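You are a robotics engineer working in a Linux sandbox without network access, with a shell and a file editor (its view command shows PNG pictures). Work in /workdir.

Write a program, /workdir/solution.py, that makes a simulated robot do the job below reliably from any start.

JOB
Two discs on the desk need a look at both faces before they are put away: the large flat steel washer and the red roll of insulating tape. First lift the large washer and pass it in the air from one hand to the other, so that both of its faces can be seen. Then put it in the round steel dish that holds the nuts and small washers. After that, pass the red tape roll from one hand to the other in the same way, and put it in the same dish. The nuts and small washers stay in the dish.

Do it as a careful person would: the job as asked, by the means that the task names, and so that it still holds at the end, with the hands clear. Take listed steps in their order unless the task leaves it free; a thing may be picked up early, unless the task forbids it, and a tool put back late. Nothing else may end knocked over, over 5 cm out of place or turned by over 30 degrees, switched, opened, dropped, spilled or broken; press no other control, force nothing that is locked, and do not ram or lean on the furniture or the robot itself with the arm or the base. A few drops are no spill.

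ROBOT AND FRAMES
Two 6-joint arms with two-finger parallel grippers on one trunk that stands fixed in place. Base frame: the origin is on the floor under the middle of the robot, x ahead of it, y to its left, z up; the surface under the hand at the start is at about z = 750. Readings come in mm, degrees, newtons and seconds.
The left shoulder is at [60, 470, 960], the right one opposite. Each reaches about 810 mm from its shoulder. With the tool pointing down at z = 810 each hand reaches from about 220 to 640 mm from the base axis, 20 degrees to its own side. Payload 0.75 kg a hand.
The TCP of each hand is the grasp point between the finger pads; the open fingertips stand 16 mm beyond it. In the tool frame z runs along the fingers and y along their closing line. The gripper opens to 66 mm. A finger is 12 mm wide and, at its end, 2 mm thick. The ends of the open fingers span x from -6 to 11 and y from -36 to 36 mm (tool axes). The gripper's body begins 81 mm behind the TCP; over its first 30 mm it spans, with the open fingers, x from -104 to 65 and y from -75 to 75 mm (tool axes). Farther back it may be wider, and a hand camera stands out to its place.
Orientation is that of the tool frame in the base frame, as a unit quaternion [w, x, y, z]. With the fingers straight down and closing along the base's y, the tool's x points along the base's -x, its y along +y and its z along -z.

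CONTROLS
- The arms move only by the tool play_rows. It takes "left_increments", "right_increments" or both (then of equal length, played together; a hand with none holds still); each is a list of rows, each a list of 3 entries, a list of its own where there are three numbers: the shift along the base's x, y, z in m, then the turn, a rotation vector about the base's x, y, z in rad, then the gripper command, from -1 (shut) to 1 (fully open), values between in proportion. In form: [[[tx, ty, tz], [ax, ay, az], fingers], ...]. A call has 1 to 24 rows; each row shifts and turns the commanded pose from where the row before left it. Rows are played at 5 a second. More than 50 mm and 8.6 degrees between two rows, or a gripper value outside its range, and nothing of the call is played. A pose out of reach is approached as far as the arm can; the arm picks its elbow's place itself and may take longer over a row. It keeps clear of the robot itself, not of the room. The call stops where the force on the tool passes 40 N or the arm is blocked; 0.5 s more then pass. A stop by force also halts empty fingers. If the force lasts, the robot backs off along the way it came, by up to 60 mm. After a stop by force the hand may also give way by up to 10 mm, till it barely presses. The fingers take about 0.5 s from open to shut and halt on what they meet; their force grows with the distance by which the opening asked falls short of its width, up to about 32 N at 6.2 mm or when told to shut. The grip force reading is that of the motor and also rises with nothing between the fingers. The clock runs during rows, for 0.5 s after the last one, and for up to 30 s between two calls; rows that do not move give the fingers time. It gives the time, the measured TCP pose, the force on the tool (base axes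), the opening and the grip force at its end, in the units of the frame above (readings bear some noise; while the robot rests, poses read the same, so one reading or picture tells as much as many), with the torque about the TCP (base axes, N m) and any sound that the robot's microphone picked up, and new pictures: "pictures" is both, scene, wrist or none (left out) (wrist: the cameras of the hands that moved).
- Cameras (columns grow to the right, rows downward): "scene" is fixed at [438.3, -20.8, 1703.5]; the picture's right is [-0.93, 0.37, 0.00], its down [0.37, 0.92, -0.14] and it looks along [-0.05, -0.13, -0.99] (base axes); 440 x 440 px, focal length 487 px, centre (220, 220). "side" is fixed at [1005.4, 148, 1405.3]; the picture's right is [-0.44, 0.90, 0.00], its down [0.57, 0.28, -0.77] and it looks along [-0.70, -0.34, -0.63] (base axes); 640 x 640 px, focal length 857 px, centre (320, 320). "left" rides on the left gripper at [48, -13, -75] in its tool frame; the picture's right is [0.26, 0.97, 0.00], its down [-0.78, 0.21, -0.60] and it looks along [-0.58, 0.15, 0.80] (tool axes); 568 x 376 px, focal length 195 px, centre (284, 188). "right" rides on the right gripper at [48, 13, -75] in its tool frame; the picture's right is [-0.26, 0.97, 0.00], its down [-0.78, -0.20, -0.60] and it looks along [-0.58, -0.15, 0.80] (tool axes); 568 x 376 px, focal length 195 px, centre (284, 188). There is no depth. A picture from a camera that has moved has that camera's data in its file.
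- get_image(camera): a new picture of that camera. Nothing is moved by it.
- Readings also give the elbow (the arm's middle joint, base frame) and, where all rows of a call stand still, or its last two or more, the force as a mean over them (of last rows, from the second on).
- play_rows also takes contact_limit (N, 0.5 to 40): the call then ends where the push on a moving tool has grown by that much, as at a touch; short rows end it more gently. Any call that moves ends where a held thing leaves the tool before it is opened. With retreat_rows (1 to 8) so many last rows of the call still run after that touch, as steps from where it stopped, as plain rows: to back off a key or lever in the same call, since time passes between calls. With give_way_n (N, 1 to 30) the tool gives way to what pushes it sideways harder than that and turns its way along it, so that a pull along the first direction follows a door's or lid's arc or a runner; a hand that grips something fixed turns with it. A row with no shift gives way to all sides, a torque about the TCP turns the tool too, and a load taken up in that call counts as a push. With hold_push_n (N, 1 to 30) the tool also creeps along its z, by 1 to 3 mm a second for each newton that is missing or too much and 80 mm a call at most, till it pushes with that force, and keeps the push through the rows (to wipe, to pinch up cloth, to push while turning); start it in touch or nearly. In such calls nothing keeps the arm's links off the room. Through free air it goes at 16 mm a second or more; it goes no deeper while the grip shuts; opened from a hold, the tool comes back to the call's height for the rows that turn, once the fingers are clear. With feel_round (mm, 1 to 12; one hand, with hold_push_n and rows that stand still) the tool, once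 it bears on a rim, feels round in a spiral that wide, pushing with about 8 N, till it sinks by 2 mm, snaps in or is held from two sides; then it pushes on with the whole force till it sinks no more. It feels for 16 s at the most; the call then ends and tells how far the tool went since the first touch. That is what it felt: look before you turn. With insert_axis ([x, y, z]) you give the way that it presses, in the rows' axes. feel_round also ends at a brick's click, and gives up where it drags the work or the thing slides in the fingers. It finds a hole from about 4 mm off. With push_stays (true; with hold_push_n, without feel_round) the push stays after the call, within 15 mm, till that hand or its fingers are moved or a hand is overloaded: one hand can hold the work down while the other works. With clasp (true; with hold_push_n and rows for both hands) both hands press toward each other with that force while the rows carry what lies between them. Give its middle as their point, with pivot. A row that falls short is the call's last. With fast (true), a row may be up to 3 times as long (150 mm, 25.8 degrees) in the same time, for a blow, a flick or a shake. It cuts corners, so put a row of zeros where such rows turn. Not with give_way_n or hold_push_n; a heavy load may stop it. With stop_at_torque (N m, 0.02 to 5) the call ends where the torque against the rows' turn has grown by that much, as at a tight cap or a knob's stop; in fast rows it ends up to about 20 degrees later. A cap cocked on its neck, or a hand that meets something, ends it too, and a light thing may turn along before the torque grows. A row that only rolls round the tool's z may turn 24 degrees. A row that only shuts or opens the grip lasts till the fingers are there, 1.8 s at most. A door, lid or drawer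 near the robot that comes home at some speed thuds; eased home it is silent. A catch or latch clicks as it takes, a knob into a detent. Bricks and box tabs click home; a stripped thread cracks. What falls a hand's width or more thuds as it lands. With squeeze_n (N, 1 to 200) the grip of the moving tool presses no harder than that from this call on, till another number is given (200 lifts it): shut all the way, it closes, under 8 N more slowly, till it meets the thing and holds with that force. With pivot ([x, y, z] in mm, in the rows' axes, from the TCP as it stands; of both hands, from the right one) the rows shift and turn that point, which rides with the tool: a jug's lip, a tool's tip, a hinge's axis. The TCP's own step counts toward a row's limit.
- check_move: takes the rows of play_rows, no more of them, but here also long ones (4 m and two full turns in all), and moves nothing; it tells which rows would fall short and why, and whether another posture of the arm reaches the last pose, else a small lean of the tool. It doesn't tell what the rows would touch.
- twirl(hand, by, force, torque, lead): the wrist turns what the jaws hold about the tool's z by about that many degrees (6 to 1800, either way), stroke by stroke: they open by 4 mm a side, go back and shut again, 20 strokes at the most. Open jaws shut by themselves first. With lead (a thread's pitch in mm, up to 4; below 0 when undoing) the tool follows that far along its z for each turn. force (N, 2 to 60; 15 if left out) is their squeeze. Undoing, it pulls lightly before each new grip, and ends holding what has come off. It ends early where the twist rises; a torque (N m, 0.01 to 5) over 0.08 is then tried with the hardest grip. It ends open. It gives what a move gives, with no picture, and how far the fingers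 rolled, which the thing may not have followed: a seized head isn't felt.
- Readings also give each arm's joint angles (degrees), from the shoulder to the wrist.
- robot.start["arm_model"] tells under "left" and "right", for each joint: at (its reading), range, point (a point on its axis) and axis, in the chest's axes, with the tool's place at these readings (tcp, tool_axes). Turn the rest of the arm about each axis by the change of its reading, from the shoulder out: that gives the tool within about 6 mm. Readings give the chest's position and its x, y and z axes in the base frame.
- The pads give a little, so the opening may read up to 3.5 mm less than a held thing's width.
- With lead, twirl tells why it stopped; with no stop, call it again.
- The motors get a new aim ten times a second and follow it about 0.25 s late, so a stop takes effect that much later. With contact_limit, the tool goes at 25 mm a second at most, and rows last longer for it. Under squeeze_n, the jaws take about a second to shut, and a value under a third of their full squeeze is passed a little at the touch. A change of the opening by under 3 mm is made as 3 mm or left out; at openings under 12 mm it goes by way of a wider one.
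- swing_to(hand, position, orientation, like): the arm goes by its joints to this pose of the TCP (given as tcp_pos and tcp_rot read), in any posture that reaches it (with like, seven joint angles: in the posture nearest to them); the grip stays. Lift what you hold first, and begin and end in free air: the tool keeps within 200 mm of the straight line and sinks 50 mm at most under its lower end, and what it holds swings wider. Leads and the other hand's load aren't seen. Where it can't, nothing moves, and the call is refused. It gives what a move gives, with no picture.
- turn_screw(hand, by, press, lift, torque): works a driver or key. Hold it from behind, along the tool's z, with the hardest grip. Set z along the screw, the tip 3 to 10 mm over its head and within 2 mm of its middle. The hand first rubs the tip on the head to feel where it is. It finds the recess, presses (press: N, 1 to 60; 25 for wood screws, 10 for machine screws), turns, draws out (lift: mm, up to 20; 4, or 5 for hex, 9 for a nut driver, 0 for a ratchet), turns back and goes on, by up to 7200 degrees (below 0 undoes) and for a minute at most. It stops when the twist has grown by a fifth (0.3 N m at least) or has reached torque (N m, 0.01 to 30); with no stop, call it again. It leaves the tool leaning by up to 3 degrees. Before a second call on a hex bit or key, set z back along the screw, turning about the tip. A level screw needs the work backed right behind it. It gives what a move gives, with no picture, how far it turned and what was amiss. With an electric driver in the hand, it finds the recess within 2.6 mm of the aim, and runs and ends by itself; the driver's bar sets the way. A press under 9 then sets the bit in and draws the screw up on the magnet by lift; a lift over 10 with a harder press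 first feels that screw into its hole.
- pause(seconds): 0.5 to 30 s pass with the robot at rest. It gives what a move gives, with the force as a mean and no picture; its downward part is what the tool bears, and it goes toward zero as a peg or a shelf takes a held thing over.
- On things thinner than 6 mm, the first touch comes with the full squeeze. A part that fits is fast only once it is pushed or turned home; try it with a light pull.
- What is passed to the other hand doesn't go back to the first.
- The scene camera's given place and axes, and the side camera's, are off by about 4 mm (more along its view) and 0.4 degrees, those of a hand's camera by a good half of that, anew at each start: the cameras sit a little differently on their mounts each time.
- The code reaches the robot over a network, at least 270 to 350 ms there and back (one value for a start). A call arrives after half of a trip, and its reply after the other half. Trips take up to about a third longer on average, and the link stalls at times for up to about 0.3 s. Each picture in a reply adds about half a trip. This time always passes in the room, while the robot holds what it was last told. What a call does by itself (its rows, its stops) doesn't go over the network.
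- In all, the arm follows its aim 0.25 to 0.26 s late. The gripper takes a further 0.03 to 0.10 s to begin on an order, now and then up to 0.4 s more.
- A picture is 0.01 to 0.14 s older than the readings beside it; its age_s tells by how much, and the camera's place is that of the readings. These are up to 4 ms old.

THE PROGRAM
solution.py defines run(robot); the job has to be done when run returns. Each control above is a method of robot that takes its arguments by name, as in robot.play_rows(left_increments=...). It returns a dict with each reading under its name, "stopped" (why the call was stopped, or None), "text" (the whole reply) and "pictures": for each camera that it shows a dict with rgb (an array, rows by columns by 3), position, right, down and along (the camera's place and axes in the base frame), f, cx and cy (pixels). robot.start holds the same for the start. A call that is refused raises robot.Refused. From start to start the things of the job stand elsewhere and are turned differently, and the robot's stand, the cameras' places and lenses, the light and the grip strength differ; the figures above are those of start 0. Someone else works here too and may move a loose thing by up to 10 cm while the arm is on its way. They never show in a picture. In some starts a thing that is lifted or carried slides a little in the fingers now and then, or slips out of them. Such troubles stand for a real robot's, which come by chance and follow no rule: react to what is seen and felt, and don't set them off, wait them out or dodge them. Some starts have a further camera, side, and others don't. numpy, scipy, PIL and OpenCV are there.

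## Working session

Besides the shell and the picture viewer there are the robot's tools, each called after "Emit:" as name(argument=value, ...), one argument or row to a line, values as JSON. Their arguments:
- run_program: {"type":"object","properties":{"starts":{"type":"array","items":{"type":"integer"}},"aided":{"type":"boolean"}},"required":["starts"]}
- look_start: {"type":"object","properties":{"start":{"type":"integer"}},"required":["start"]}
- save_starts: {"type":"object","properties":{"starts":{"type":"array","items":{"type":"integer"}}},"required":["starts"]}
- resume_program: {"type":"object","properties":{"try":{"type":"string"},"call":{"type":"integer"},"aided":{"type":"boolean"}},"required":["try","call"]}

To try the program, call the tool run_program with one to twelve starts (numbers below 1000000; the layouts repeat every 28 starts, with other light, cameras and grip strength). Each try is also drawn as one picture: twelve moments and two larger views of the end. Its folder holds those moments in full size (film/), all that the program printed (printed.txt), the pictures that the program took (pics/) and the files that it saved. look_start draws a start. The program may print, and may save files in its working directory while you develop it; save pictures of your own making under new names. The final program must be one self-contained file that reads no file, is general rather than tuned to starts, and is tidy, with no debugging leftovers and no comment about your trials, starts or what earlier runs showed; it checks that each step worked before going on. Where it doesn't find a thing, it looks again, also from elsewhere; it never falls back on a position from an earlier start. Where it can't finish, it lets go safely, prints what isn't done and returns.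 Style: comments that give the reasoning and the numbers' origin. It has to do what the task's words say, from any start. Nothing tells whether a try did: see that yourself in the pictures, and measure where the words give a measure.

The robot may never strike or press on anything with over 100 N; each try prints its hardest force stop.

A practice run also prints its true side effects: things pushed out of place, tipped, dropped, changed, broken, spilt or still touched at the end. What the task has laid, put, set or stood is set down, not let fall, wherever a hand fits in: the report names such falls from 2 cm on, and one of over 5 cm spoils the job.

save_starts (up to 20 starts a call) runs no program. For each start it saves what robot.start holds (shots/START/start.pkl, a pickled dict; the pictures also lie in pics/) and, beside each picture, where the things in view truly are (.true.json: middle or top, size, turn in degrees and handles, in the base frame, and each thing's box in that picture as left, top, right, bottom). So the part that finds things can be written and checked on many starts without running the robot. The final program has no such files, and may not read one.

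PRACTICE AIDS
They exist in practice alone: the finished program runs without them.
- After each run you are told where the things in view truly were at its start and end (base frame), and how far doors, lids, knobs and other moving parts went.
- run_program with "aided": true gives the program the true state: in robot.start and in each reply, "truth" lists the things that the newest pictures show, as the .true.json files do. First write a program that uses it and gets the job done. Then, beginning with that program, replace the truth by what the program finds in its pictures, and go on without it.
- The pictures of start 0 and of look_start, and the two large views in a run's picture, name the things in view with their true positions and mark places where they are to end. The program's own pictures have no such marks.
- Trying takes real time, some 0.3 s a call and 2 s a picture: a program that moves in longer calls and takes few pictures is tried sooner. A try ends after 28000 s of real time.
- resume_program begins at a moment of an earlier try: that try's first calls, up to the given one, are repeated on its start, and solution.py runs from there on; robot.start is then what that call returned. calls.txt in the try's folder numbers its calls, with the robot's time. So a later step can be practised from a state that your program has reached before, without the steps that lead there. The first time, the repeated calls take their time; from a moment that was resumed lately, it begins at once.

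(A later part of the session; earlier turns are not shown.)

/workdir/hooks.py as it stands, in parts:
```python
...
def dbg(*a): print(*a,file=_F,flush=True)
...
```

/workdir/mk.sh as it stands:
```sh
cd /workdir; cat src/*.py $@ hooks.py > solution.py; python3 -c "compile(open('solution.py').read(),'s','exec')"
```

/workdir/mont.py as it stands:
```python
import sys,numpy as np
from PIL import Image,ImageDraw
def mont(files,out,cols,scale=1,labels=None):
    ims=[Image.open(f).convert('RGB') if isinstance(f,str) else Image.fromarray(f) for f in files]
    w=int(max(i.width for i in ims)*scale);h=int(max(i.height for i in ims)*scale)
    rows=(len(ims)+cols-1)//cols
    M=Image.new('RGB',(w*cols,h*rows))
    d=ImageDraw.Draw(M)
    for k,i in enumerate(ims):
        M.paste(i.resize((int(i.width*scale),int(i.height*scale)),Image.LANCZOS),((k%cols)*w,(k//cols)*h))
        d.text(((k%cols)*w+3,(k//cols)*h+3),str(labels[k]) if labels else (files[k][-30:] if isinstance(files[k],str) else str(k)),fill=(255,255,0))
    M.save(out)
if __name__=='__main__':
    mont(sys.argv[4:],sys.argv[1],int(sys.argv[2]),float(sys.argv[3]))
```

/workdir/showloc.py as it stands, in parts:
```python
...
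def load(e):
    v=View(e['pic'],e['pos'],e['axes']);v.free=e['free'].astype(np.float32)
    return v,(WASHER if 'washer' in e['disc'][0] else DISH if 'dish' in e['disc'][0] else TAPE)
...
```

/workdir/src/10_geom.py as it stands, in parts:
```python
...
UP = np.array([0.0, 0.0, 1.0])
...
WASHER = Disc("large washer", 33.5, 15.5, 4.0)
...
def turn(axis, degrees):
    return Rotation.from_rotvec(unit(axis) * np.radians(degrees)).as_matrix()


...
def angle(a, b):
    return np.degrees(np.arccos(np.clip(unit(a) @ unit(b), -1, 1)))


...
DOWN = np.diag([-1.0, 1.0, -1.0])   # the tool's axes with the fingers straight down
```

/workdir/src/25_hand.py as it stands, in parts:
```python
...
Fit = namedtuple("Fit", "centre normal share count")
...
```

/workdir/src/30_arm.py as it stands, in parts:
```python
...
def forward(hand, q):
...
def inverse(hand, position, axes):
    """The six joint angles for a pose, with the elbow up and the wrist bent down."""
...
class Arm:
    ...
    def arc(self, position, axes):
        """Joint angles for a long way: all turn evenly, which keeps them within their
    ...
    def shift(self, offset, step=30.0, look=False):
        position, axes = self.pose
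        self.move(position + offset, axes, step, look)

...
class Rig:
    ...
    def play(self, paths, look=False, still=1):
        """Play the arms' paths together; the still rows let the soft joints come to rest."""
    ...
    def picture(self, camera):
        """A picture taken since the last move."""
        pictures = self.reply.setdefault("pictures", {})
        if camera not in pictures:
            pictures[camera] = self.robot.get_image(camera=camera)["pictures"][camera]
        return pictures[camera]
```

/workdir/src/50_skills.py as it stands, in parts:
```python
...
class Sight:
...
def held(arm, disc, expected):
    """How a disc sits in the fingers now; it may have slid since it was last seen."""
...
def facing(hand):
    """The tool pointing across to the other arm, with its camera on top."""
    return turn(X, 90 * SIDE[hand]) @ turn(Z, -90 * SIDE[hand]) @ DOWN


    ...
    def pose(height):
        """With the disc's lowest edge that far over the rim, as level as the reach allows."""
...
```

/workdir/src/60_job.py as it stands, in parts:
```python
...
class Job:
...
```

```bash
cd /workdir; cut -c1-170 runs/008_start2/dbg.txt | head -24; echo; cut -c1-170 runs/008_start5/dbg.txt | grep -v '   at\|search' | head -48
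```

```text
== fetch large washer t0
  search e roll 440 [300.  16. 769.] 0.172
  search washer 440 [286. 206. 754.] 0.149
  search l dish 440 [528. 166. 792.] 0.161
  plan best_way left yaw 29 side 1 cost 0 [362.5  65.5 754. ]
  tr l t10 [300.8 186.2 911. ] err [ 0.2  0.2 -5.1] [1.5 0.  0. ] F [-7  9  0] w 35.0 q [ 50  10 108  -1  64  79] tilt 2
  loc 0 washer guess [  5.6  20.8 152.4] [-0.7  1.4] fit [ -4.   22.8 155.3] [4.3 0. ] 1.0 144
    at [283.4 202.8 750.7] [-3.7 -3.6]
  mo l t12 [298.2 183.  806.7] err [-2.2  4.3  0.1] [ 0.2  0.4 -0. ] F [ 3 -2  6] w 35.0 q [ 53  21 115  -7  46  86] tilt 5
  loc 1 washer guess [ 3.4 19.3 56.3] [0.3 0.4] fit [ 4.5 18.6 55. ] [-0.4  0.5] 0.9 121
    at [283.  201.9 751.9] [-3.5 -3.4]
  mo l t14 [297.8 182.  778.9] err [ 0.6 -1.3 -1.8] [-0.2 -0.1  0.2] F [-6  9  5] w 35.0 q [ 53  25 114  -7  41  87] tilt 5
  loc 2 washer guess [ 3.3 26.1 25.1] [ 0.  -0.2] fit [ 3.4 27.  24.7] [-0.6  1.2] 0.95 105
    at [282.5 202.9 752.6] [-3.5 -2.6]
  mo l t16 [297.3 183.1 756.6] err [-0.9  0.5  8.2] [ 0.2 -0.5  0.3] F [-2  3 30] w 33.8 q [ 53  27 116  -8  38  88] tilt 5
  loc 3 washer guess [ 3.  23.7 12.2] [-0.5 -0.1] fit [ 3.1 23.3 11.6] [-1.   0.6] 0.93 100
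    at [282.5 202.6 753.3] [-3.5 -2.2]
  mo l t17 [334.7 113.3 764.8] err [-35.6  66.9   0.4] [ 0.7  0.9 -0.8] F [ 5 -6  6] w 34.6 q [ 53  28 114  -7  40  87] tilt 5
!! TROUBLE stopped in row 3 (left hand): the force on the tool passed its limit at 40 N (the readings are from after the stop); the commanded pose is now the measured one
== back_off t17
  mo l t20 [297.5 178.4 825.1] err [-0.3  0.  -2.7] [-0.2 -0.2  0.1] F [  0   1 -10] w 35.0 q [ 53  19 113  -6  49  85] tilt 5
  mo l t22 [297.2 178.4 911. ] err [-0.7  0.2  1.9] [0. 0. 0.] F [  0  -2 -10] w 35.0 q [ 53  10 107  -5  64  84] tilt 5
  mo r t24 [ 327.8 -539.2 1089.5] err [ 3.  -0.2 -1.7] [0.2 0.8 0.1] F [-10   2  -9] w 66.1 q [-15 -14 100   1  95 -16] tilt 2
== fetch large washer t28

== fetch large washer t0
  plan best_stance right yaw 42 side 1 cost 27 
  tr r t11 [413.2  39.7 910.8] err [-5.5 -5.8 -9.8] [-1.1  0.  -0.3] F [-12 -20   0] w 35.0 q [ 58  40  65 -10  51  21] tilt 26
  loc 0 washer guess [ 25.4  27.4 151. ] [-25.4  -0.8] fit [ 26.3  21.  152.8] [-24.8  -4.5] 0.97 140
  mo r t13 [435.2  37.7 803.3] err [ 3.  -1.  -2.1] [ 0.6  0.3 -0. ] F [-14 -18   4] w 35.0 q [54 52 62 -2 42 14] tilt 25
  loc 1 washer guess [ 4.4 26.6 53.7] [-23.5   0.6] fit [-1.4 28.3 53.8] [-24.8   1. ] 0.85 103
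  mo r t15 [446.3  49.9 779.1] err [-1.2  0.2 -1.3] [-0.5 -0.2 -0.1] F [-14 -20   6] w 35.0 q [54 56 57 -5 40 17] tilt 27
  loc 2 washer guess [ 2.1 23.8 26. ] [-25.8  -0.5] fit [ 2.3 24.3 25.4] [-26.5  -0.8] 0.82 93
  mo r t17 [453.6  57.  759. ] err [-1.3  2.7 10. ] [ 0.5 -0.3  0.4] F [-18 -24  13] w 35.0 q [54 60 52 -3 41 15] tilt 27
  loc 3 washer guess [ 8.7 21.6 12.5] [-26.5   0.1] fit [ 8.  22.8 12.8] [-26.4  -0. ] 0.75 86
!! TROUBLE the right hand's fingers didn't get round the large washer's wall | 
== back_off t17
  mo l t20 [ 327.6  538.  1082.7] err [2.4 3.  1.4] [ 0.2 -0.2 -0.1] F [ -6   0 -10] w 65.9 q [-15 -15 101   1  94 -16] tilt 1
  mo r t22 [443.3  49.1 827.2] err [ -0.   -5.2 -19.2] [-1.2  0.9 -0.7] F [14 19 -7] w 35.0 q [54 53 58 -3 43 15] tilt 26
  mo r t24 [443.3  43.9 911. ] err [2.3 4.3 1.6] [0.3 0.1 0.2] F [ 0 -1 -9] w 35.0 q [54 47 49 -2 58 14] tilt 26
== fetch large washer t29
  plan best_stance right yaw 42 side 1 cost 27 
  tr r t36 [413.2  39.7 910.8] err [  0.4  -5.  -14.8] [-1.1  0.2 -0.4] F [-11 -18   1] w 35.0 q [ 58  41  63 -10  51  21] tilt 26
  loc 4 washer guess [ 27.5  30.5 144.3] [-25.3  -0.7] fit [ 27.8  23.8 145.8] [-24.8  -4.6] 0.97 139
  mo r t38 [436.1  37.7 803.7] err [-2.3 -1.2  2.3] [ 0.1  0.3 -0.2] F [-13 -18   5] w 35.0 q [54 51 62 -2 43 14] tilt 25
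  loc 5 washer guess [ 2.1 23.7 59.2] [-23.2   0.3] fit [-2.5 24.6 58.8] [-24.2  -0.1] 0.87 108
  mo r t40 [447.2  48.5 779.3] err [-0.7 -0.1 -0.7] [-0.2  0.   0.3] F [-14 -19   6] w 35.0 q [54 56 56 -2 41 14] tilt 26
  loc 6 washer guess [ 2.4 24.2 26.6] [-25.   -0.2] fit [ 1.8 26.3 26.7] [-25.5  -0.1] 0.81 91
  mo r t42 [453.8  57.3 758.9] err [1.7 1.1 9.7] [ 1.  -0.4 -0.3] F [-17 -22  13] w 35.0 q [54 60 52 -3 40 15] tilt 28
  loc 7 washer guess [10.1 24.7 11.7] [-26.9   0.5] fit [10.  25.6 11.4] [-27.6   0.7] 0.79 91
!! TROUBLE the right hand's fingers didn't get round the large washer's wall | 
== back_off t42
  mo l t45 [ 330.2  539.5 1073.7] err [-0.7  1.7  6.9] [ 0.2 -1.3  0.1] F [ -3  -1 -10] w 65.9 q [-15 -15 102   0  93 -14] tilt 0
  mo r t47 [446.6  47.7 826.8] err [ -1.3  -4.6 -20.2] [-1.6  0.8  0. ] F [17 22 -8] w 35.0 q [54 53 59 -3 43 15] tilt 26
  mo r t49 [445.3  43.1 911. ] err [3.9 6.3 4.8] [ 0.3 -0.   0.3] F [-1 -2 -8] w 35.0 q [54 47 47 -2 59 14] tilt 26
== fetch large washer t54
  plan best_stance right yaw 42 side 1 cost 27 
  tr r t60 [413.2  39.7 910.8] err [ -0.9  -2.  -14.3] [-0.9  0.1 -0.1] F [-11 -19   1] w 35.0 q [ 58  41  63 -10  51  21] tilt 26
  loc 8 washer guess [ 29.   26.9 144.4] [-25.4  -0.6] fit [ 29.6  20.4 146. ] [-24.6  -4.3] 0.96 138
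  mo r t62 [434.7  37.5 803.4] err [-1.2 -3.   0.8] [-0.1  0.3 -0.4] F [-14 -17   4] w 35.0 q [54 50 63 -3 42 15] tilt 25
  loc 9 washer guess [ 1.  26.  57.9] [-23.    0.1] fit [-4.5 26.3 58.6] [-24.6  -0.6] 0.85 102
  mo r t64 [447.5  48.8 778.5] err [ 0.6  0.6 -0.4] [ 0.4 -0.4  0.1] F [-15 -21   4] w 35.0 q [54 57 57 -3 40 15] tilt 27
  loc 10 washer guess [ 4.4 24.4 26.3] [-25.6   0. ] fit [ 3.4 26.5 25.7] [-26.2  -0.1] 0.81 92
  mo r t66 [454.1  57.4 758.8] err [1.2 0.9 9.8] [ 0.3 -0.2  0.1] F [-20 -24  12] w 35.0 q [54 60 52 -3 41 14] tilt 27
  loc 11 washer guess [ 9.3 24.6 12.1] [-26.3   0.2] fit [ 9.4 25.7 11.6] [-26.9   0.2] 0.83 95
  fingers r 0 -> 17.9 gf 25.8 moved [ 2.4 -0.3  0.2] F [-14.3, -20.5, 8.9]
  mo r t70 [457.7  58.  798.8] err [ -3.1  -4.4 -20.2] [-1.5  1.  -0.2] F [ 7 10 -9] w 17.9 q [54 59 52 -2 44 14] tilt 26
  mo r t72 [454.6  53.6 911. ] err [-5.6 -3.7 -1.7] [-0.3  0.1  0.1] F [-1 -1 -9] w 17.9 q [54 49 46 -2 60 14] tilt 25
== pass_on large washer t72
  tr r t79 [412.5 -14.8 980.4] err [ 0.7 -0.   8.2] [-4.4  1.3 -0.5] F [16 12 -4] w 17.9 q [39 24 88 66 46 90] tilt 58
  loc 12 washer guess [11.  27.5 11. ] [-26.9   0.2] fit [ 4.5 24.2 15.1] [-26.9   0.7] 0.94 87
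  tr l t84 [ 461.8  108.3 1003.4] err [ 1.7  2.  -2.8] [ 2.9  1.3 -0.7] F [-15   7   1] w 35.0 q [22 25 95 87 64 64] tilt 74
  loc 13 washer guess [ 11.6  24.6 107.3] [-19.5   0.6] fit [20.4 19.  96.5] [-23.1   5.4] 0.96 138
```

```bash
cd /workdir; cut -c1-170 runs/008_start7/dbg.txt | grep -v '   at\|search' | grep -B3 '!!\|plan' | grep -v 'loc\|^--\|==' | cut -c1-150 | tail -42; sed -n 1,50p runs/008_start0/calls.txt | cut -c1-100 | tail -22
```

```text
  mo l t65 [408.5 263.6 911. ] err [ 2.5 -3.5 -0.2] [-0.  0.  0.] F [ 0  1 -8] w 35.5 q [32 15 99 -4 66  1] tilt 3
  mo r t68 [ 329.  -539.8 1078.7] err [ 0.5 -0.4 -2.9] [0.2 0.7 0. ] F [ -6   1 -10] w 65.9 q [-15 -14 103   0  93 -15] tilt 1
  plan best_way left yaw -32 side 1 cost 0 [303.2 107.5 754. ]
  mo l t81 [409.1 266.7 756.6] err [-0.1  0.3  9.5] [ 0.1 -0.1 -0.1] F [-7  5 28] w 35.2 q [ 32  30 108  -5  42   3] tilt 3
  mo l t83 [366.5 199.2 766.1] err [39.8 59.1  0.7] [ 1.1 -0.8  0.2] F [ 0 -4 -3] w 34.9 q [ 34  31 107  -7  43   7] tilt 5
!! TROUBLE stopped in row 5 (left hand): the force on the tool passed its limit at 40 N (the readings are from after the stop); the commanded pose is 
  mo l t88 [406.1 258.3 911. ] err [ 1.8 -3.  -0.6] [-0.  -0.   0.1] F [-2  2 -9] w 35.2 q [34 15 99 -5 66  4] tilt 5
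  mo r t90 [ 329.  -540.6 1078.3] err [ 2.1 -0.9  2.6] [-0.  -0.  -0.1] F [ -5   0 -10] w 65.9 q [-14 -15 102   0  93 -15] tilt 0
  plan best_way left yaw -33 side 1 cost 0 [307. 113. 754.]
  mo l t104 [407.6 263.7 756.4] err [-0.8 -1.3  9.3] [-0.3 -0.2 -0.1] F [-3  0 30] w 35.2 q [ 32  30 109  -5  40   3] tilt 3
  mo l t106 [363.7 195.  765.7] err [39.  54.4  1. ] [ 1.1 -0.7  0. ] F [ 4 -7  2] w 35.8 q [ 35  30 108  -7  41   7] tilt 4
!! TROUBLE stopped in row 5 (left hand): the force on the tool passed its limit at 40 N (the readings are from after the stop); the commanded pose is 
  mo l t110 [402.6 253.2 911. ] err [ 2.5 -2.7  1.5] [ 0.1 -0.  -0.1] F [-2  1 -9] w 35.8 q [ 34  15 100  -5  65   4] tilt 4
  mo r t112 [ 332.1 -538.4 1074.9] err [-0.2  0.2  6.6] [-0.2 -1.3 -0. ] F [ -2   1 -10] w 65.9 q [-14 -15 102   0  93 -15] tilt 1
  plan best_way left yaw -28 side 1 cost 0 [305.   86.7 754. ]
  mo l t127 [406.  254.  756.5] err [ 0.2 -1.1  9.3] [-0.  -0.2 -0.4] F [ 0  0 25] w 35.2 q [ 33  31 107  -4  42   7] tilt 3
  mo l t129 [368.  182.6 765.8] err [37.1 63.3  0.3] [0.8 0.  0. ] F [ 6 -8  0] w 35.8 q [ 35  31 106  -5  43   9] tilt 3
!! TROUBLE stopped in row 4 (left hand): the force on the tool passed its limit at 40 N (the readings are from after the stop); the commanded pose is 
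  mo l t133 [404.4 248.9 911. ] err [-0.4 -1.  -0.6] [-0.  -0.   0.4] F [-1  1 -9] w 35.8 q [34 16 99 -4 66  7] tilt 3
  mo r t135 [ 329.9 -538.5 1075.5] err [ 0.5 -0.9  8.6] [-0.3 -1.3 -0.1] F [-5  2 -9] w 65.9 q [-14 -15 102   0  93 -14] tilt 1
  plan best_way left yaw -35 side 1 cost 0 [303.4 120.1 754. ]
  mo l t162 [290.7  76.9 800.3] err [ -8.5   0.3 -10.5] [ 1.3  1.3 -0.7] F [-1  1 -8] w 35.8 q [62 34 94 -3 53 29] tilt 3
  mo l t164 [282.2  77.2 911. ] err [ 1.1 -2.9  1.6] [-0.1 -0.1  0.1] F [ 1  0 -8] w 35.8 q [62 24 86 -3 72 28] tilt 3
  plan best_stance right yaw 83 side -1 cost 16 
  mo r t180 [274.1 103.  784.3] err [-1.3 -1.4 -0.5] [-0.   0.3  0.1] F [ -7 -16   5] w 34.9 q [ 68  55  56   7  55 -19] tilt 16
  mo r t182 [274.7 109.8 763.3] err [ 0.6 -1.1 10. ] [ 0.1 -0.2  0.2] F [ 5 11  0] w 34.9 q [ 68  57  53   7  54 -19] tilt 16
!! TROUBLE stopped in row 4 (right hand): the force on the tool passed its limit at 40 N (the readings are from after the stop); the commanded pose is
  mo r t187 [275.2 100.2 832.8] err [-0.6 -1.7 -8.5] [-1.   0.4  0.4] F [11 26 -5] w 34.9 q [ 67  51  55   7  60 -19] tilt 15
  mo r t188 [274.6  98.5 911. ] err [0.7 0.3 0.7] [ 0.3 -0.3 -0.6] F [  0  -3 -10] w 34.9 q [ 67  47  47   6  72 -16] tilt 15
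  plan best_stance right yaw 83 side -1 cost 16 
  mo r t206 [274.5 102.7 784.8] err [ 0.5 -0.2 -0.7] [ 0.4 -0.3  0.2] F [ -8 -24   4] w 34.9 q [ 67  55  56   7  54 -19] tilt 16
  mo r t208 [274.8 109.2 763.3] err [2.1 1.1 9.9] [ 0.2 -0.4  0.2] F [4 6 1] w 35.2 q [ 68  58  53   7  55 -19] tilt 16
!! TROUBLE stopped in row 4 (right hand): the force on the tool passed its limit at 40 N (the readings are from after the stop); the commanded pose is
  mo r t212 [276.6 101.8 832.7] err [ -1.1  -2.8 -10.7] [-1.4  0.6  0.3] F [ 4 11 -8] w 34.9 q [ 67  52  54   7  60 -18] tilt 15
  mo r t214 [275.5  99.  911. ] err [ 0.4 -1.8  4.7] [ 0.5 -0.3 -0.2] F [ -2  -3 -10] w 34.9 q [ 67  46  47   6  73 -17] tilt 15
  plan best_stance right yaw 83 side -1 cost 16 
  mo r t231 [274.7 102.8 783.6] err [-0.7 -1.5 -0.4] [-0.2 -0.   0.1] F [-12 -25   5] w 34.9 q [ 68  55  56   8  54 -19] tilt 16
  mo r t233 [275.2 109.2 762.9] err [ 2.7  2.1 10.5] [ 0.7 -0.3  0.2] F [4 8 2] w 35.2 q [ 67  58  53   8  54 -19] tilt 17
!! TROUBLE stopped in row 4 (right hand): the force on the tool passed its limit at 40 N (the readings are from after the stop); the commanded pose is
  mo r t238 [277.7 102.3 832.8] err [ 0.3  0.3 -8.6] [-1.   0.4  0.3] F [11 28 -6] w 34.9 q [ 67  52  54   8  60 -19] tilt 16
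  mo r t240 [278.  102.6 911. ] err [ 0.2 -1.8  0.1] [ 0.3 -0.3 -0.2] F [ -2  -3 -10] w 34.9 q [ 67  47  47   7  71 -17] tilt 17
  plan best_stance right yaw 83 side -1 cost 16 
29 74.8 s play_rows
30 76.4 s play_rows
31 78.4 s play_rows
32 84.7 s play_rows
33 86.4 s play_rows
34 88.8 s play_rows
35 91.0 s play_rows
36 95.8 s play_rows
37 96.1 s get_image
38 97.6 s get_image
39 100.5 s play_rows
40 103.7 s play_rows
41 106.5 s play_rows
42 110.3 s play_rows
43 112.8 s play_rows
44 113.7 s get_image
45 116.9 s play_rows
46 119.2 s play_rows
47 121.8 s play_rows
48 124.0 s play_rows
49 126.3 s play_rows
50 126.7 s get_image
```

```bash
cd /workdir; cat > devrig.py <<'E'
import pickle
def devjob(robot,start,openings):
    class F: pass
    f=F();f.start=pickle.load(open(f'/workdir/shots/{start}/start.pkl','rb'))
    job=Job(f);job.rig.robot=robot;job.rig.reply=robot.start
    for h,o in openings.items(): job.arms[h].opening=o
    return job
E
cat > e2.py <<'E'
def run(robot):
    job=devjob(robot,0,{'left':0});L=job.arms['left']
    g=Fit(np.array([2.4,24,12.4]),-Z,0,0)
    g=held(L,WASHER,g)
    axes=facing('left');path=L.arc(np.array([464.1,13,980.5]),axes)
    for k in range(0,len(path),4):
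        try: job.rig.play({L:path[k:k+4]},True)
        except Trouble as e: dbg(e);job.rig.picture('side');break
        dbg('t',job.rig.reply['time_s'],'tilt',angle(L.pose[1][:,2],-Z),'w',L.width);g=held(L,WASHER,g)
    else:
      for k in range(8):
        L.shift((-1)**k*30*UP,look=True);dbg('t',job.rig.reply['time_s']);g=held(L,WASHER,g)
E
bash mk.sh devrig.py e2.py
```

```text
(no output)
```

Emit:
resume_program(
  try="008_start0",
  call=31,
)

```text
start 0: the program ran to its end; ended at 91 s after 7 calls; force stops 1, the hardest at 40 N; side effects: big washer on the floor; big washer was dropped, not set down; picture: runs/009_start0/film.png
truly, at the start (base frame, mm): large steel washer middle [432.0, -24.0, 752.0], turned -147.0 degrees; steel parts dish middle [611.0, -138.0, 771.0], turned 155.0 degrees; insulating tape middle [436.0, -219.0, 759.0], turned 44.0 degrees; blue press top middle [431.0, -447.0, 850.0], turned to 0.0 degrees (shut 0.0, open 20.0); gel bottle cap middle [431.0, -447.0, 836.0], turned 154.0 degrees; hand gel bottle middle [431.0, -447.0, 794.0], turned 154.0 degrees; nut middle [580.0, -143.0, 768.0], turned 155.0 degrees; nut middle [598.0, -165.0, 768.0], turned -165.0 degrees; nut middle [625.0, -167.0, 768.0], turned 165.0 degrees; washer middle [606.0, -111.0, 765.0], turned 155.0 degrees; washer middle [638.0, -127.0, 765.0], turned 155.0 degrees
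truly, at the end (base frame, mm): large steel washer middle [159.0, -206.0, 34.0], turned 54.0 degrees; steel parts dish middle [611.0, -138.0, 771.0], turned 155.0 degrees; insulating tape middle [436.0, -219.0, 759.0], turned 44.0 degrees; blue press top middle [431.0, -447.0, 850.0], turned to 0.0 degrees (shut 0.0, open 20.0); gel bottle cap middle [431.0, -447.0, 836.0], turned 154.0 degrees; hand gel bottle middle [431.0, -447.0, 794.0], turned 154.0 degrees; nut middle [580.0, -143.0, 768.0], turned 155.0 degrees; parts scale tare button middle [394.0, -710.0, 769.0], slid to -0.0 (shut 0.0, open 2.0); washer middle [606.0, -111.0, 765.0], turned 155.0 degrees; parts scale middle [480.0, -655.0, 759.0], turned -90.0 degrees; nut middle [598.0, -165.0, 768.0], turned -165.0 degrees; washer middle [638.0, -127.0, 765.0], turned 155.0 degrees; nut middle [625.0, -167.0, 768.0], turned 165.0 degrees; motor test rig lid middle [562.0, -850.0, 807.0], turned to -0.0 degrees (shut 0.0, open 125.0)
truly, parts that move: blue press top turns from 0 (shut) to 20 (open) degrees: 0 at the start, 0 to 0 on the way, 0 at the end; parts scale tare button slides from 0 (shut) to 2 (open) mm: -0 at the start, -0 to -0 on the way, -0 at the end; motor test rig lid turns from 0 (shut) to 125 (open) degrees: -0 at the start, -0 to -0 on the way, -0 at the end
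```

```bash
cd /workdir; cut -c1-170 runs/009_start0/dbg.txt; ls runs/009_start0/pics; python3 - <<'E'
import glob,numpy as np
from PIL import Image
from mont import mont
fs=sorted(glob.glob('runs/009_start0/pics/*left.png'))
mont([np.array(Image.open(f).convert('RGB').crop((190,50,430,230)).resize((480,360),Image.LANCZOS)) for f in fs],'v/a.png',4,.8)
E
```

```text
  loc 0 washer guess [ 2.4 24.  12.4] [-0. -0.] fit [ 2.6 24.3 12.8] [ 0.5 -0.1] 0.96 78
t 80.9 tilt 14.385900624042955 w 18.5
  loc 1 washer guess [ 2.6 24.3 12.8] [ 0.5 -0.1] fit [ 2.6 24.4 12.9] [0.7 0.2] 1.0 81
t 82.9 tilt 31.058500957867267 w 18.5
  loc 2 washer guess [ 2.6 24.4 12.9] [0.7 0.2] fit [ 2.7 24.3 12.7] [-0.5  0.3] 0.96 78
t 85.0 tilt 46.890397915003746 w 18.5
  loc 3 washer guess [ 2.7 24.3 12.7] [-0.5  0.3] fit [ 2.8 24.3 12.5] [-1.6  0.7] 1.0 80
t 87.0 tilt 61.517700023776584 w 18.5
  loc 4 washer guess [ 2.8 24.3 12.5] [-1.6  0.7] fit [ 2.9 24.4 12.6] [-1.5  1. ] 0.9 73
stopped in row 5 (left hand): the held thing left the tool; the commanded pose is now the measured one
real 17
044_left.json
044_left.png
045_left.json
045_left.png
046_left.json
046_left.png
047_left.json
047_left.png
049_left.json
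049_left.png
050_left.json
050_left.png
051_side.json
051_side.png
```

View /workdir/v/a.png

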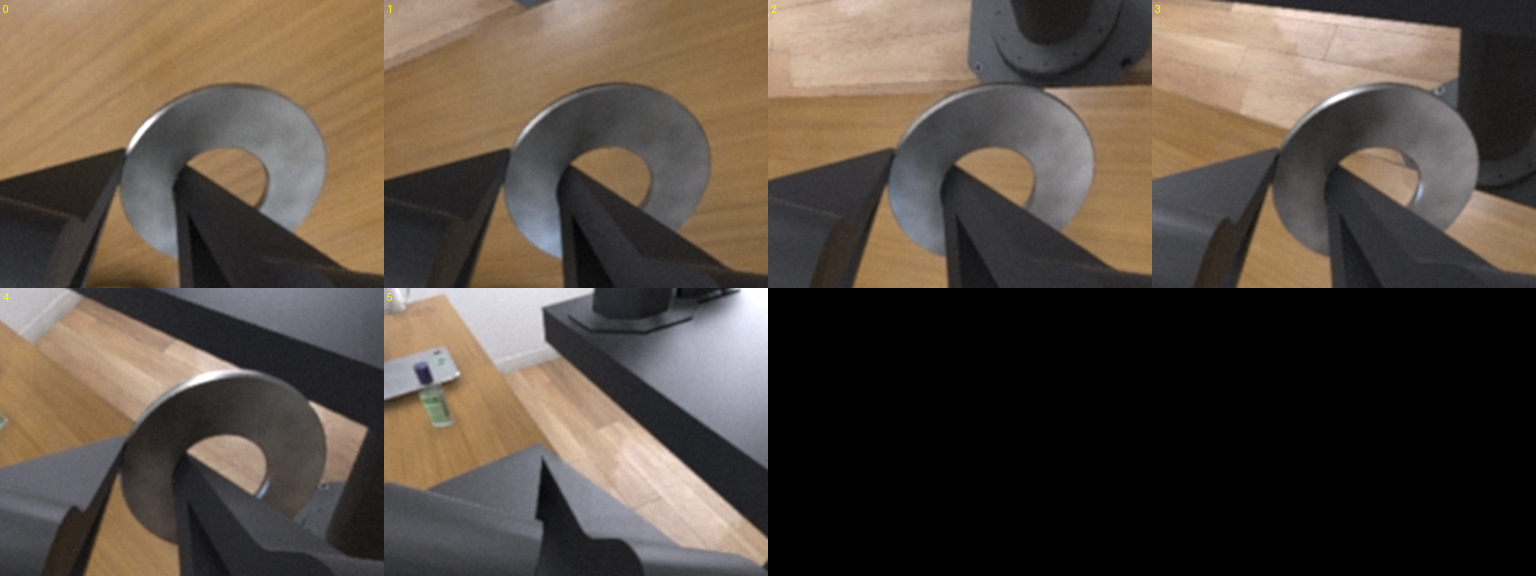

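```bash
cd /workdir; cat > e2.py <<'E'
def run(robot):
    job=devjob(robot,0,{'left':0});L=job.arms['left']
    g=Fit(np.array([2.4,24,12.4]),-Z,0,0)
    try:
      for k in range(14):
        L.shift((1,-1)[k//2%2]*50*Y,12,look=k%3==2)
        if k%3==2: g=held(L,WASHER,g)
    except Trouble as e: dbg(e);job.rig.picture('side')
E
bash mk.sh devrig.py e2.py
```

```text
(no output)
```

Emit:
resume_program(
  try="008_start0",
  call=31,
)

```text
start 0: the program ran to its end; ended at 108 s after 14 calls; force stops 0; side effects: big washer is still touched; picture: runs/010_start0/film.png
truly, at the start (base frame, mm): large steel washer middle [432.0, -24.0, 752.0], turned -147.0 degrees; steel parts dish middle [611.0, -138.0, 771.0], turned 155.0 degrees; insulating tape middle [436.0, -219.0, 759.0], turned 44.0 degrees; blue press top middle [431.0, -447.0, 850.0], turned to 0.0 degrees (shut 0.0, open 20.0); gel bottle cap middle [431.0, -447.0, 836.0], turned 154.0 degrees; hand gel bottle middle [431.0, -447.0, 794.0], turned 154.0 degrees; nut middle [580.0, -143.0, 768.0], turned 155.0 degrees; nut middle [598.0, -165.0, 768.0], turned -165.0 degrees; nut middle [625.0, -167.0, 768.0], turned 165.0 degrees; washer middle [606.0, -111.0, 765.0], turned 155.0 degrees; washer middle [638.0, -127.0, 765.0], turned 155.0 degrees
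truly, at the end (base frame, mm): large steel washer middle [412.0, 151.0, 913.0], turned 103.0 degrees; steel parts dish middle [611.0, -138.0, 771.0], turned 155.0 degrees; insulating tape middle [436.0, -219.0, 759.0], turned 44.0 degrees; blue press top middle [431.0, -447.0, 850.0], turned to 0.0 degrees (shut 0.0, open 20.0); gel bottle cap middle [431.0, -447.0, 836.0], turned 154.0 degrees; hand gel bottle middle [431.0, -447.0, 794.0], turned 154.0 degrees; parts scale tare button middle [394.0, -710.0, 769.0], slid to -0.0 (shut 0.0, open 2.0); parts scale middle [480.0, -655.0, 759.0], turned -90.0 degrees; washer middle [606.0, -111.0, 765.0], turned 155.0 degrees; nut middle [580.0, -143.0, 768.0], turned 155.0 degrees; washer middle [638.0, -127.0, 765.0], turned 155.0 degrees; nut middle [598.0, -165.0, 768.0], turned -165.0 degrees; nut middle [625.0, -167.0, 768.0], turned 165.0 degrees; motor test rig lid middle [562.0, -850.0, 807.0], turned to -0.0 degrees (shut 0.0, open 125.0)
truly, parts that move: blue press top turns from 0 (shut) to 20 (open) degrees: 0 at the start, 0 to 0 on the way, 0 at the end; parts scale tare button slides from 0 (shut) to 2 (open) mm: -0 at the start, -0 to -0 on the way, -0 at the end; motor test rig lid turns from 0 (shut) to 125 (open) degrees: -0 at the start, -0 to -0 on the way, -0 at the end
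```

```bash
cd /workdir; cut -c1-170 runs/010_start0/dbg.txt
```

```text
  mo l t80 [397.2  80.7 912. ] err [ 0.3 -3.2 14.6] [-1.  -0.9 -0.2] F [ 16 -21   0] w 18.5 q [50 33 68 -2 76  1] tilt 4
  mo l t83 [397.5 127.5 926.6] err [-0.7 -0.6  2.5] [-0.4  0.  -0. ] F [ 15 -17   1] w 18.5 q [46 25 80 -2 72 -3] tilt 4
  mo l t85 [396.8  76.9 929.1] err [1.2 1.6 1.5] [-0.1  0.2 -0. ] F [-15  19  -5] w 18.5 q [50 32 68 -2 77  0] tilt 4
  loc 0 washer guess [ 2.4 24.  12.4] [-0. -0.] fit [ 2.6 23.9 15.3] [0.4 0.8] 1.0 82
  mo l t87 [398.   28.5 930.6] err [ 0.7  1.3 -1. ] [ 0.2  0.1 -0.1] F [-17  25  -6] w 18.5 q [53 42 51 -2 84  3] tilt 3
  mo l t89 [398.7  79.8 929.6] err [-1.2 -2.4 -2.8] [ 0.4 -0.2  0.1] F [ 16 -20   1] w 18.5 q [50 33 68 -2 77  1] tilt 3
  mo l t91 [397.5 127.4 926.8] err [-0.8 -0.4  2.8] [-0.7  0.2 -0. ] F [ 15 -17   0] w 18.5 q [46 25 80 -1 72 -3] tilt 4
  loc 1 washer guess [ 2.6 23.9 15.3] [0.4 0.8] fit [ 2.7 23.9 15.2] [-0.1  1. ] 1.0 82
  mo l t93 [396.7  77.  929.6] err [1.9 1.4 1.8] [ 0.4 -0.   0. ] F [-14  18  -5] w 18.5 q [50 32 67 -2 77  0] tilt 3
  mo l t95 [398.6  28.4 931.4] err [ 0.   0.8 -1.3] [-0.1 -0.5  0.1] F [-18  23  -8] w 18.5 q [53 42 51 -2 84  4] tilt 4
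  mo l t98 [398.6  79.2 930.1] err [-1.1 -2.  -3.7] [ 0.3  0.6 -0.1] F [ 17 -20   0] w 18.5 q [50 33 68 -2 77  1] tilt 3
  loc 2 washer guess [ 2.7 23.9 15.2] [-0.1  1. ] fit [ 2.6 24.  15.5] [0.3 0.7] 1.0 82
  mo l t100 [397.5 127.2 926.4] err [-1.  -0.5  3.4] [-0.3 -0.1 -0. ] F [ 16 -17  -1] w 18.5 q [46 25 80 -1 72 -3] tilt 3
  mo l t102 [396.5  76.7 929.8] err [1.8 2.1 1.5] [-0.3 -0.   0.1] F [-14  19  -5] w 18.5 q [50 32 68 -2 77  0] tilt 4
  mo l t104 [398.3  28.8 931.3] err [ 0.3  0.5 -1.1] [ 0.1 -0.  -0.1] F [-16  24  -7] w 18.5 q [53 42 50 -2 84  4] tilt 4
  loc 3 washer guess [ 2.6 24.  15.5] [0.3 0.7] fit [ 2.7 24.  15.4] [0.7 0.9] 1.0 82
  mo l t106 [398.6  79.3 930.2] err [-1.5 -2.4 -3.3] [ 0.5 -0.1  0. ] F [ 15 -20   1] w 18.5 q [50 33 68 -2 77  1] tilt 3
  mo l t108 [397.1 126.9 926.9] err [-0.6  0.5  3.2] [-0.3 -0.1  0.1] F [ 16 -17   0] w 18.5 q [46 25 80 -2 72 -3] tilt 4
real 29
```

```bash
cd /workdir; cat > e2.py <<'E'
def run(robot):
    job=devjob(robot,0,{'left':0});L=job.arms['left']
    g=Fit(np.array([2.6,24.3,12.8]),-Z,0,0)
    try:
      p,R=L.pose;c=p+R@g.centre;A=turn(X,-100)@DOWN
      q0=L.joints;q1=inverse('left',c-A@g.centre,A);path=[]
      for t in np.linspace(0,1,21)[1:]:
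          B=forward('left',q0+t*(q1-q0))[1];path.append(inverse('left',c-B@g.centre,B))
      job.rig.play({L:path},True);g=held(L,WASHER,g)
      for k in range(8):
        L.shift((1,-1)[k//2%2]*40*Y,12,look=True);g=held(L,WASHER,g)
    except Trouble as e: dbg(e);job.rig.picture('side')
E
bash mk.sh devrig.py e2.py
```

```text
(no output)
```

Emit:
resume_program(
  try="008_start0",
  call=31,
)

```text
start 0: the program ran to its end; ended at 79 s after 1 calls; force stops 0; side effects: big washer is still touched; picture: runs/011_start0/film.png
truly, at the start (base frame, mm): large steel washer middle [432.0, -24.0, 752.0], turned -147.0 degrees; steel parts dish middle [611.0, -138.0, 771.0], turned 155.0 degrees; insulating tape middle [436.0, -219.0, 759.0], turned 44.0 degrees; blue press top middle [431.0, -447.0, 850.0], turned to 0.0 degrees (shut 0.0, open 20.0); gel bottle cap middle [431.0, -447.0, 836.0], turned 154.0 degrees; hand gel bottle middle [431.0, -447.0, 794.0], turned 154.0 degrees; nut middle [580.0, -143.0, 768.0], turned 155.0 degrees; nut middle [598.0, -165.0, 768.0], turned -165.0 degrees; nut middle [625.0, -167.0, 768.0], turned 165.0 degrees; washer middle [606.0, -111.0, 765.0], turned 155.0 degrees; washer middle [638.0, -127.0, 765.0], turned 155.0 degrees
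truly, at the end (base frame, mm): large steel washer middle [414.0, 55.0, 899.0], turned 104.0 degrees; steel parts dish middle [611.0, -138.0, 771.0], turned 155.0 degrees; insulating tape middle [436.0, -219.0, 759.0], turned 44.0 degrees; blue press top middle [431.0, -447.0, 850.0], turned to 0.0 degrees (shut 0.0, open 20.0); gel bottle cap middle [431.0, -447.0, 836.0], turned 154.0 degrees; hand gel bottle middle [431.0, -447.0, 794.0], turned 154.0 degrees; nut middle [580.0, -143.0, 768.0], turned 155.0 degrees; washer middle [606.0, -111.0, 765.0], turned 155.0 degrees; parts scale tare button middle [394.0, -710.0, 769.0], slid to -0.0 (shut 0.0, open 2.0); nut middle [598.0, -165.0, 768.0], turned -165.0 degrees; parts scale middle [480.0, -655.0, 759.0], turned -90.0 degrees; washer middle [638.0, -127.0, 765.0], turned 155.0 degrees; nut middle [625.0, -167.0, 768.0], turned 165.0 degrees; motor test rig lid middle [562.0, -850.0, 807.0], turned to -0.0 degrees (shut 0.0, open 125.0)
truly, parts that move: blue press top turns from 0 (shut) to 20 (open) degrees: 0 at the start, 0 to 0 on the way, 0 at the end; parts scale tare button slides from 0 (shut) to 2 (open) mm: -0 at the start, -0 to -0 on the way, -0 at the end; motor test rig lid turns from 0 (shut) to 125 (open) degrees: -0 at the start, -0 to -0 on the way, -0 at the end
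```

```bash
cd /workdir; cut -c1-170 runs/011_start0/dbg.txt
```

```text
a pose is out of the left arm's reach
real 1
```

```bash
cd /workdir && cat mk.sh && wc -l src/*.py && cat src/10_geom.py src/20_vis.py
```

```text
cd /workdir; cat src/*.py $@ hooks.py > solution.py; python3 -c "compile(open('solution.py').read(),'s','exec')"
   68 src/10_geom.py
  105 src/20_vis.py
  200 src/25_hand.py
  204 src/30_arm.py
  145 src/40_plan.py
  242 src/50_skills.py
  172 src/60_job.py
 1136 total
from collections import namedtuple

import cv2
import numpy as np
from scipy.ndimage import map_coordinates
from scipy.optimize import least_squares
from scipy.spatial.transform import Rotation

# ---------------------------------------------------------------- the things
# Lengths are in mm and angles in degrees throughout.
DESK = 750.0
UP = np.array([0.0, 0.0, 1.0])

Disc = namedtuple("Disc", "name outer hole thick")      # two radii and the thickness
WASHER = Disc("large washer", 33.5, 15.5, 4.0)
TAPE = Disc("red tape roll", 31.0, 16.8, 19.0)
DISH = Disc("steel dish", 74.0, 0.0, 42.0)
CHAMFER = 0.6           # of the washer's edges
CORE = 20.6             # outer radius of the tape's card core
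DISH_DEPTH = 28.0       # from its rim to its floor


# ------------------------------------------------------------------ geometry
def unit(v):
    v = np.asarray(v, float)
    return v / np.linalg.norm(v)


def turn(axis, degrees):
    return Rotation.from_rotvec(unit(axis) * np.radians(degrees)).as_matrix()


def rotvec(matrix):
    return Rotation.from_matrix(matrix).as_rotvec()


def angle(a, b):
    return np.degrees(np.arccos(np.clip(unit(a) @ unit(b), -1, 1)))


def least_turn(a, b):
    """The smallest rotation that takes direction a to direction b."""
    axis = np.cross(a, b)
    return turn(axis, angle(a, b)) if np.linalg.norm(axis) > 1e-9 else np.eye(3)


def plane_axes(normal):
    """Two unit vectors in the plane; for a level one, the base's x and y."""
    u = unit(np.cross([0.0, 1.0, 0.0] if abs(normal[1]) < 0.9 else UP, normal))
    return u, np.cross(normal, u)


def circle(centre, normal, radius, count):
    """Points on a circle, and the outward direction at each."""
    u, v = plane_axes(normal)
    t = np.linspace(0, 2 * np.pi, count, endpoint=False)[:, None]
    out = np.cos(t) * u + np.sin(t) * v
    return centre + radius * out, out


def hull(disc, centre, normal, margin=0.0):
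    """Points round both faces of a disc; centre and normal are those of one face."""
    face = circle(centre, normal, disc.outer + margin, 24)[0]
    return np.vstack([face, face - disc.thick * normal])


X, Y, Z = np.eye(3)
DOWN = np.diag([-1.0, 1.0, -1.0])   # the tool's axes with the fingers straight down
# ------------------------------------------------------------------- pictures
class View:
    """One picture with its pinhole camera, in the base's or a tool's frame."""

    def __init__(self, picture, position=None, axes=None):
        self.position = np.array(picture["position"] if position is None else position, float)
        self.axes = (np.column_stack([picture[k] for k in ("right", "down", "along")])
                     if axes is None else axes)
        self.f = picture["f"]
        self.centre = np.array([picture["cx"], picture["cy"]])
        # A slight blur evens out the grain. Colour shares don't depend on the
        # exposure; the 20 added keeps them quiet in the black parts.
        self.rgb = cv2.GaussianBlur(picture["rgb"].astype(np.float32), (0, 0), 0.7)
        r, g, b = self.rgb.transpose(2, 0, 1)
        total = r + g + b + 20
        self.light = np.log(total)
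        self.warm = (r - b) / total     # wood about 0.25, steel about 0
        self.red = (r - g) / total      # tape about 0.35, wood about 0.12
        # Shares shift a blurred edge toward its darker side; this one doesn't.
        self.red_edge = (r - 1.35 * g) / cv2.GaussianBlur(total, (0, 0), 6)
        self.free = np.ones(r.shape, np.float32)    # 0 where a finger hides the view

    def project(self, points):
        c = (np.asarray(points) - self.position) @ self.axes
        return self.centre + self.f * c[..., :2] / np.maximum(c[..., 2:], 1e-3)

    def on_level(self, pixels, z):
        """Where the rays through these pixels meet a level plane."""
        rays = np.column_stack([(pixels - self.centre) / self.f, np.ones(len(pixels))]) @ self.axes.T
        return self.position + rays * (z - self.position[2]) / rays[:, 2:]

    def sample(self, image, pixels, outside=np.nan):
        return map_coordinates(image, [pixels[..., 1] - 0.5, pixels[..., 0] - 0.5],
                               order=1, cval=outside)

    def shows(self, pixels):
        return self.sample(self.free, pixels, 0.0) > 0.99

    def hide(self, points):
        """Leave out the part of the picture that a convex thing covers."""
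        hull = cv2.convexHull(np.round(self.project(points) - 0.5).astype(np.int32))
        cv2.fillConvexPoly(self.free, hull, 0.0)

    def flatten(self, image, points):
        """The image's values at points in space; NaN where they can't be seen."""
        pixels = self.project(points)
        return np.where(self.shows(pixels), self.sample(image, pixels), np.nan).astype(np.float32)


CELL = 2.0      # of a search grid; about one pixel of the scene camera


def grid(centre, normal, half_u, half_v):
    u, v = plane_axes(normal)
    a = np.arange(-half_u, half_u + 1, CELL)[:, None, None]
    b = np.arange(-half_v, half_v + 1, CELL)[None, :, None]
    return centre + a * u + b * v


def sector_means(flat, r_from, r_to, sectors=12):
    """Around every cell, the mean in each sector of a band (NaN if mostly hidden)."""
    n = int(np.ceil(r_to / CELL))
    a, b = np.mgrid[-n:n + 1, -n:n + 1] * CELL
    band = (np.hypot(a, b) >= r_from) & (np.hypot(a, b) <= r_to)
    index = ((np.arctan2(b, a) / (2 * np.pi) + 0.5) * sectors).astype(int) % sectors
    seen, values = np.isfinite(flat).astype(np.float32), np.nan_to_num(flat)
    means = []
    for k in range(sectors):
        kernel = (band & (index == k)).astype(np.float32)
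        kernel /= kernel.sum()
        share = cv2.filter2D(seen, -1, kernel, borderType=cv2.BORDER_CONSTANT)
        total = cv2.filter2D(values, -1, kernel, borderType=cv2.BORDER_CONSTANT)
        means.append(np.where(share > 0.6, total / np.maximum(share, 0.6), np.nan))
    return np.array(means)


def all_round(contrast, least=6):
    """Mean of the weaker half of the visible sectors: only a round thing scores."""
    count = np.isfinite(contrast).sum(0)
    ordered = np.sort(np.nan_to_num(contrast, nan=9.0), axis=0)
    weak = np.arange(len(contrast))[:, None, None] < (count + 1) // 2
    return np.where(count >= least, (ordered * weak).sum(0) / np.maximum(weak.sum(0), 1), -1.0)


def search(view, thing, points, not_near=()):
    """Where on a grid of points the thing's upper face fits best, and how well."""
    if thing is WASHER:         # a grey band, with wood both inside and outside
        flat = view.flatten(view.warm, points)
        band = sector_means(flat, 19, 30)
        contrast = np.minimum(sector_means(flat, 37, 44) - band,
                              1.5 * (sector_means(flat, 0, 11, 1) - band))
    elif thing is TAPE:         # a red band; its red side may show outside the face
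        flat = view.flatten(view.red, points)
        contrast = sector_means(flat, 22, 29) - np.fmax(
            sector_means(flat, 8, 16),
            0.25 * sector_means(flat, 33, 38) + 0.75 * sector_means(flat, 44, 50))
    else:                       # the dish: a grey disc on wood
        flat = view.flatten(view.warm, points)
        inside = np.maximum(sector_means(flat, 58, 71), sector_means(flat, 15, 55))
        contrast = sector_means(flat, 77, 88) - inside
    score = all_round(contrast)
    for place in not_near:
        score[np.linalg.norm(points - place, axis=-1) < 25] = -1
    best = np.unravel_index(score.argmax(), score.shape)
    return points[best], score[best]
```

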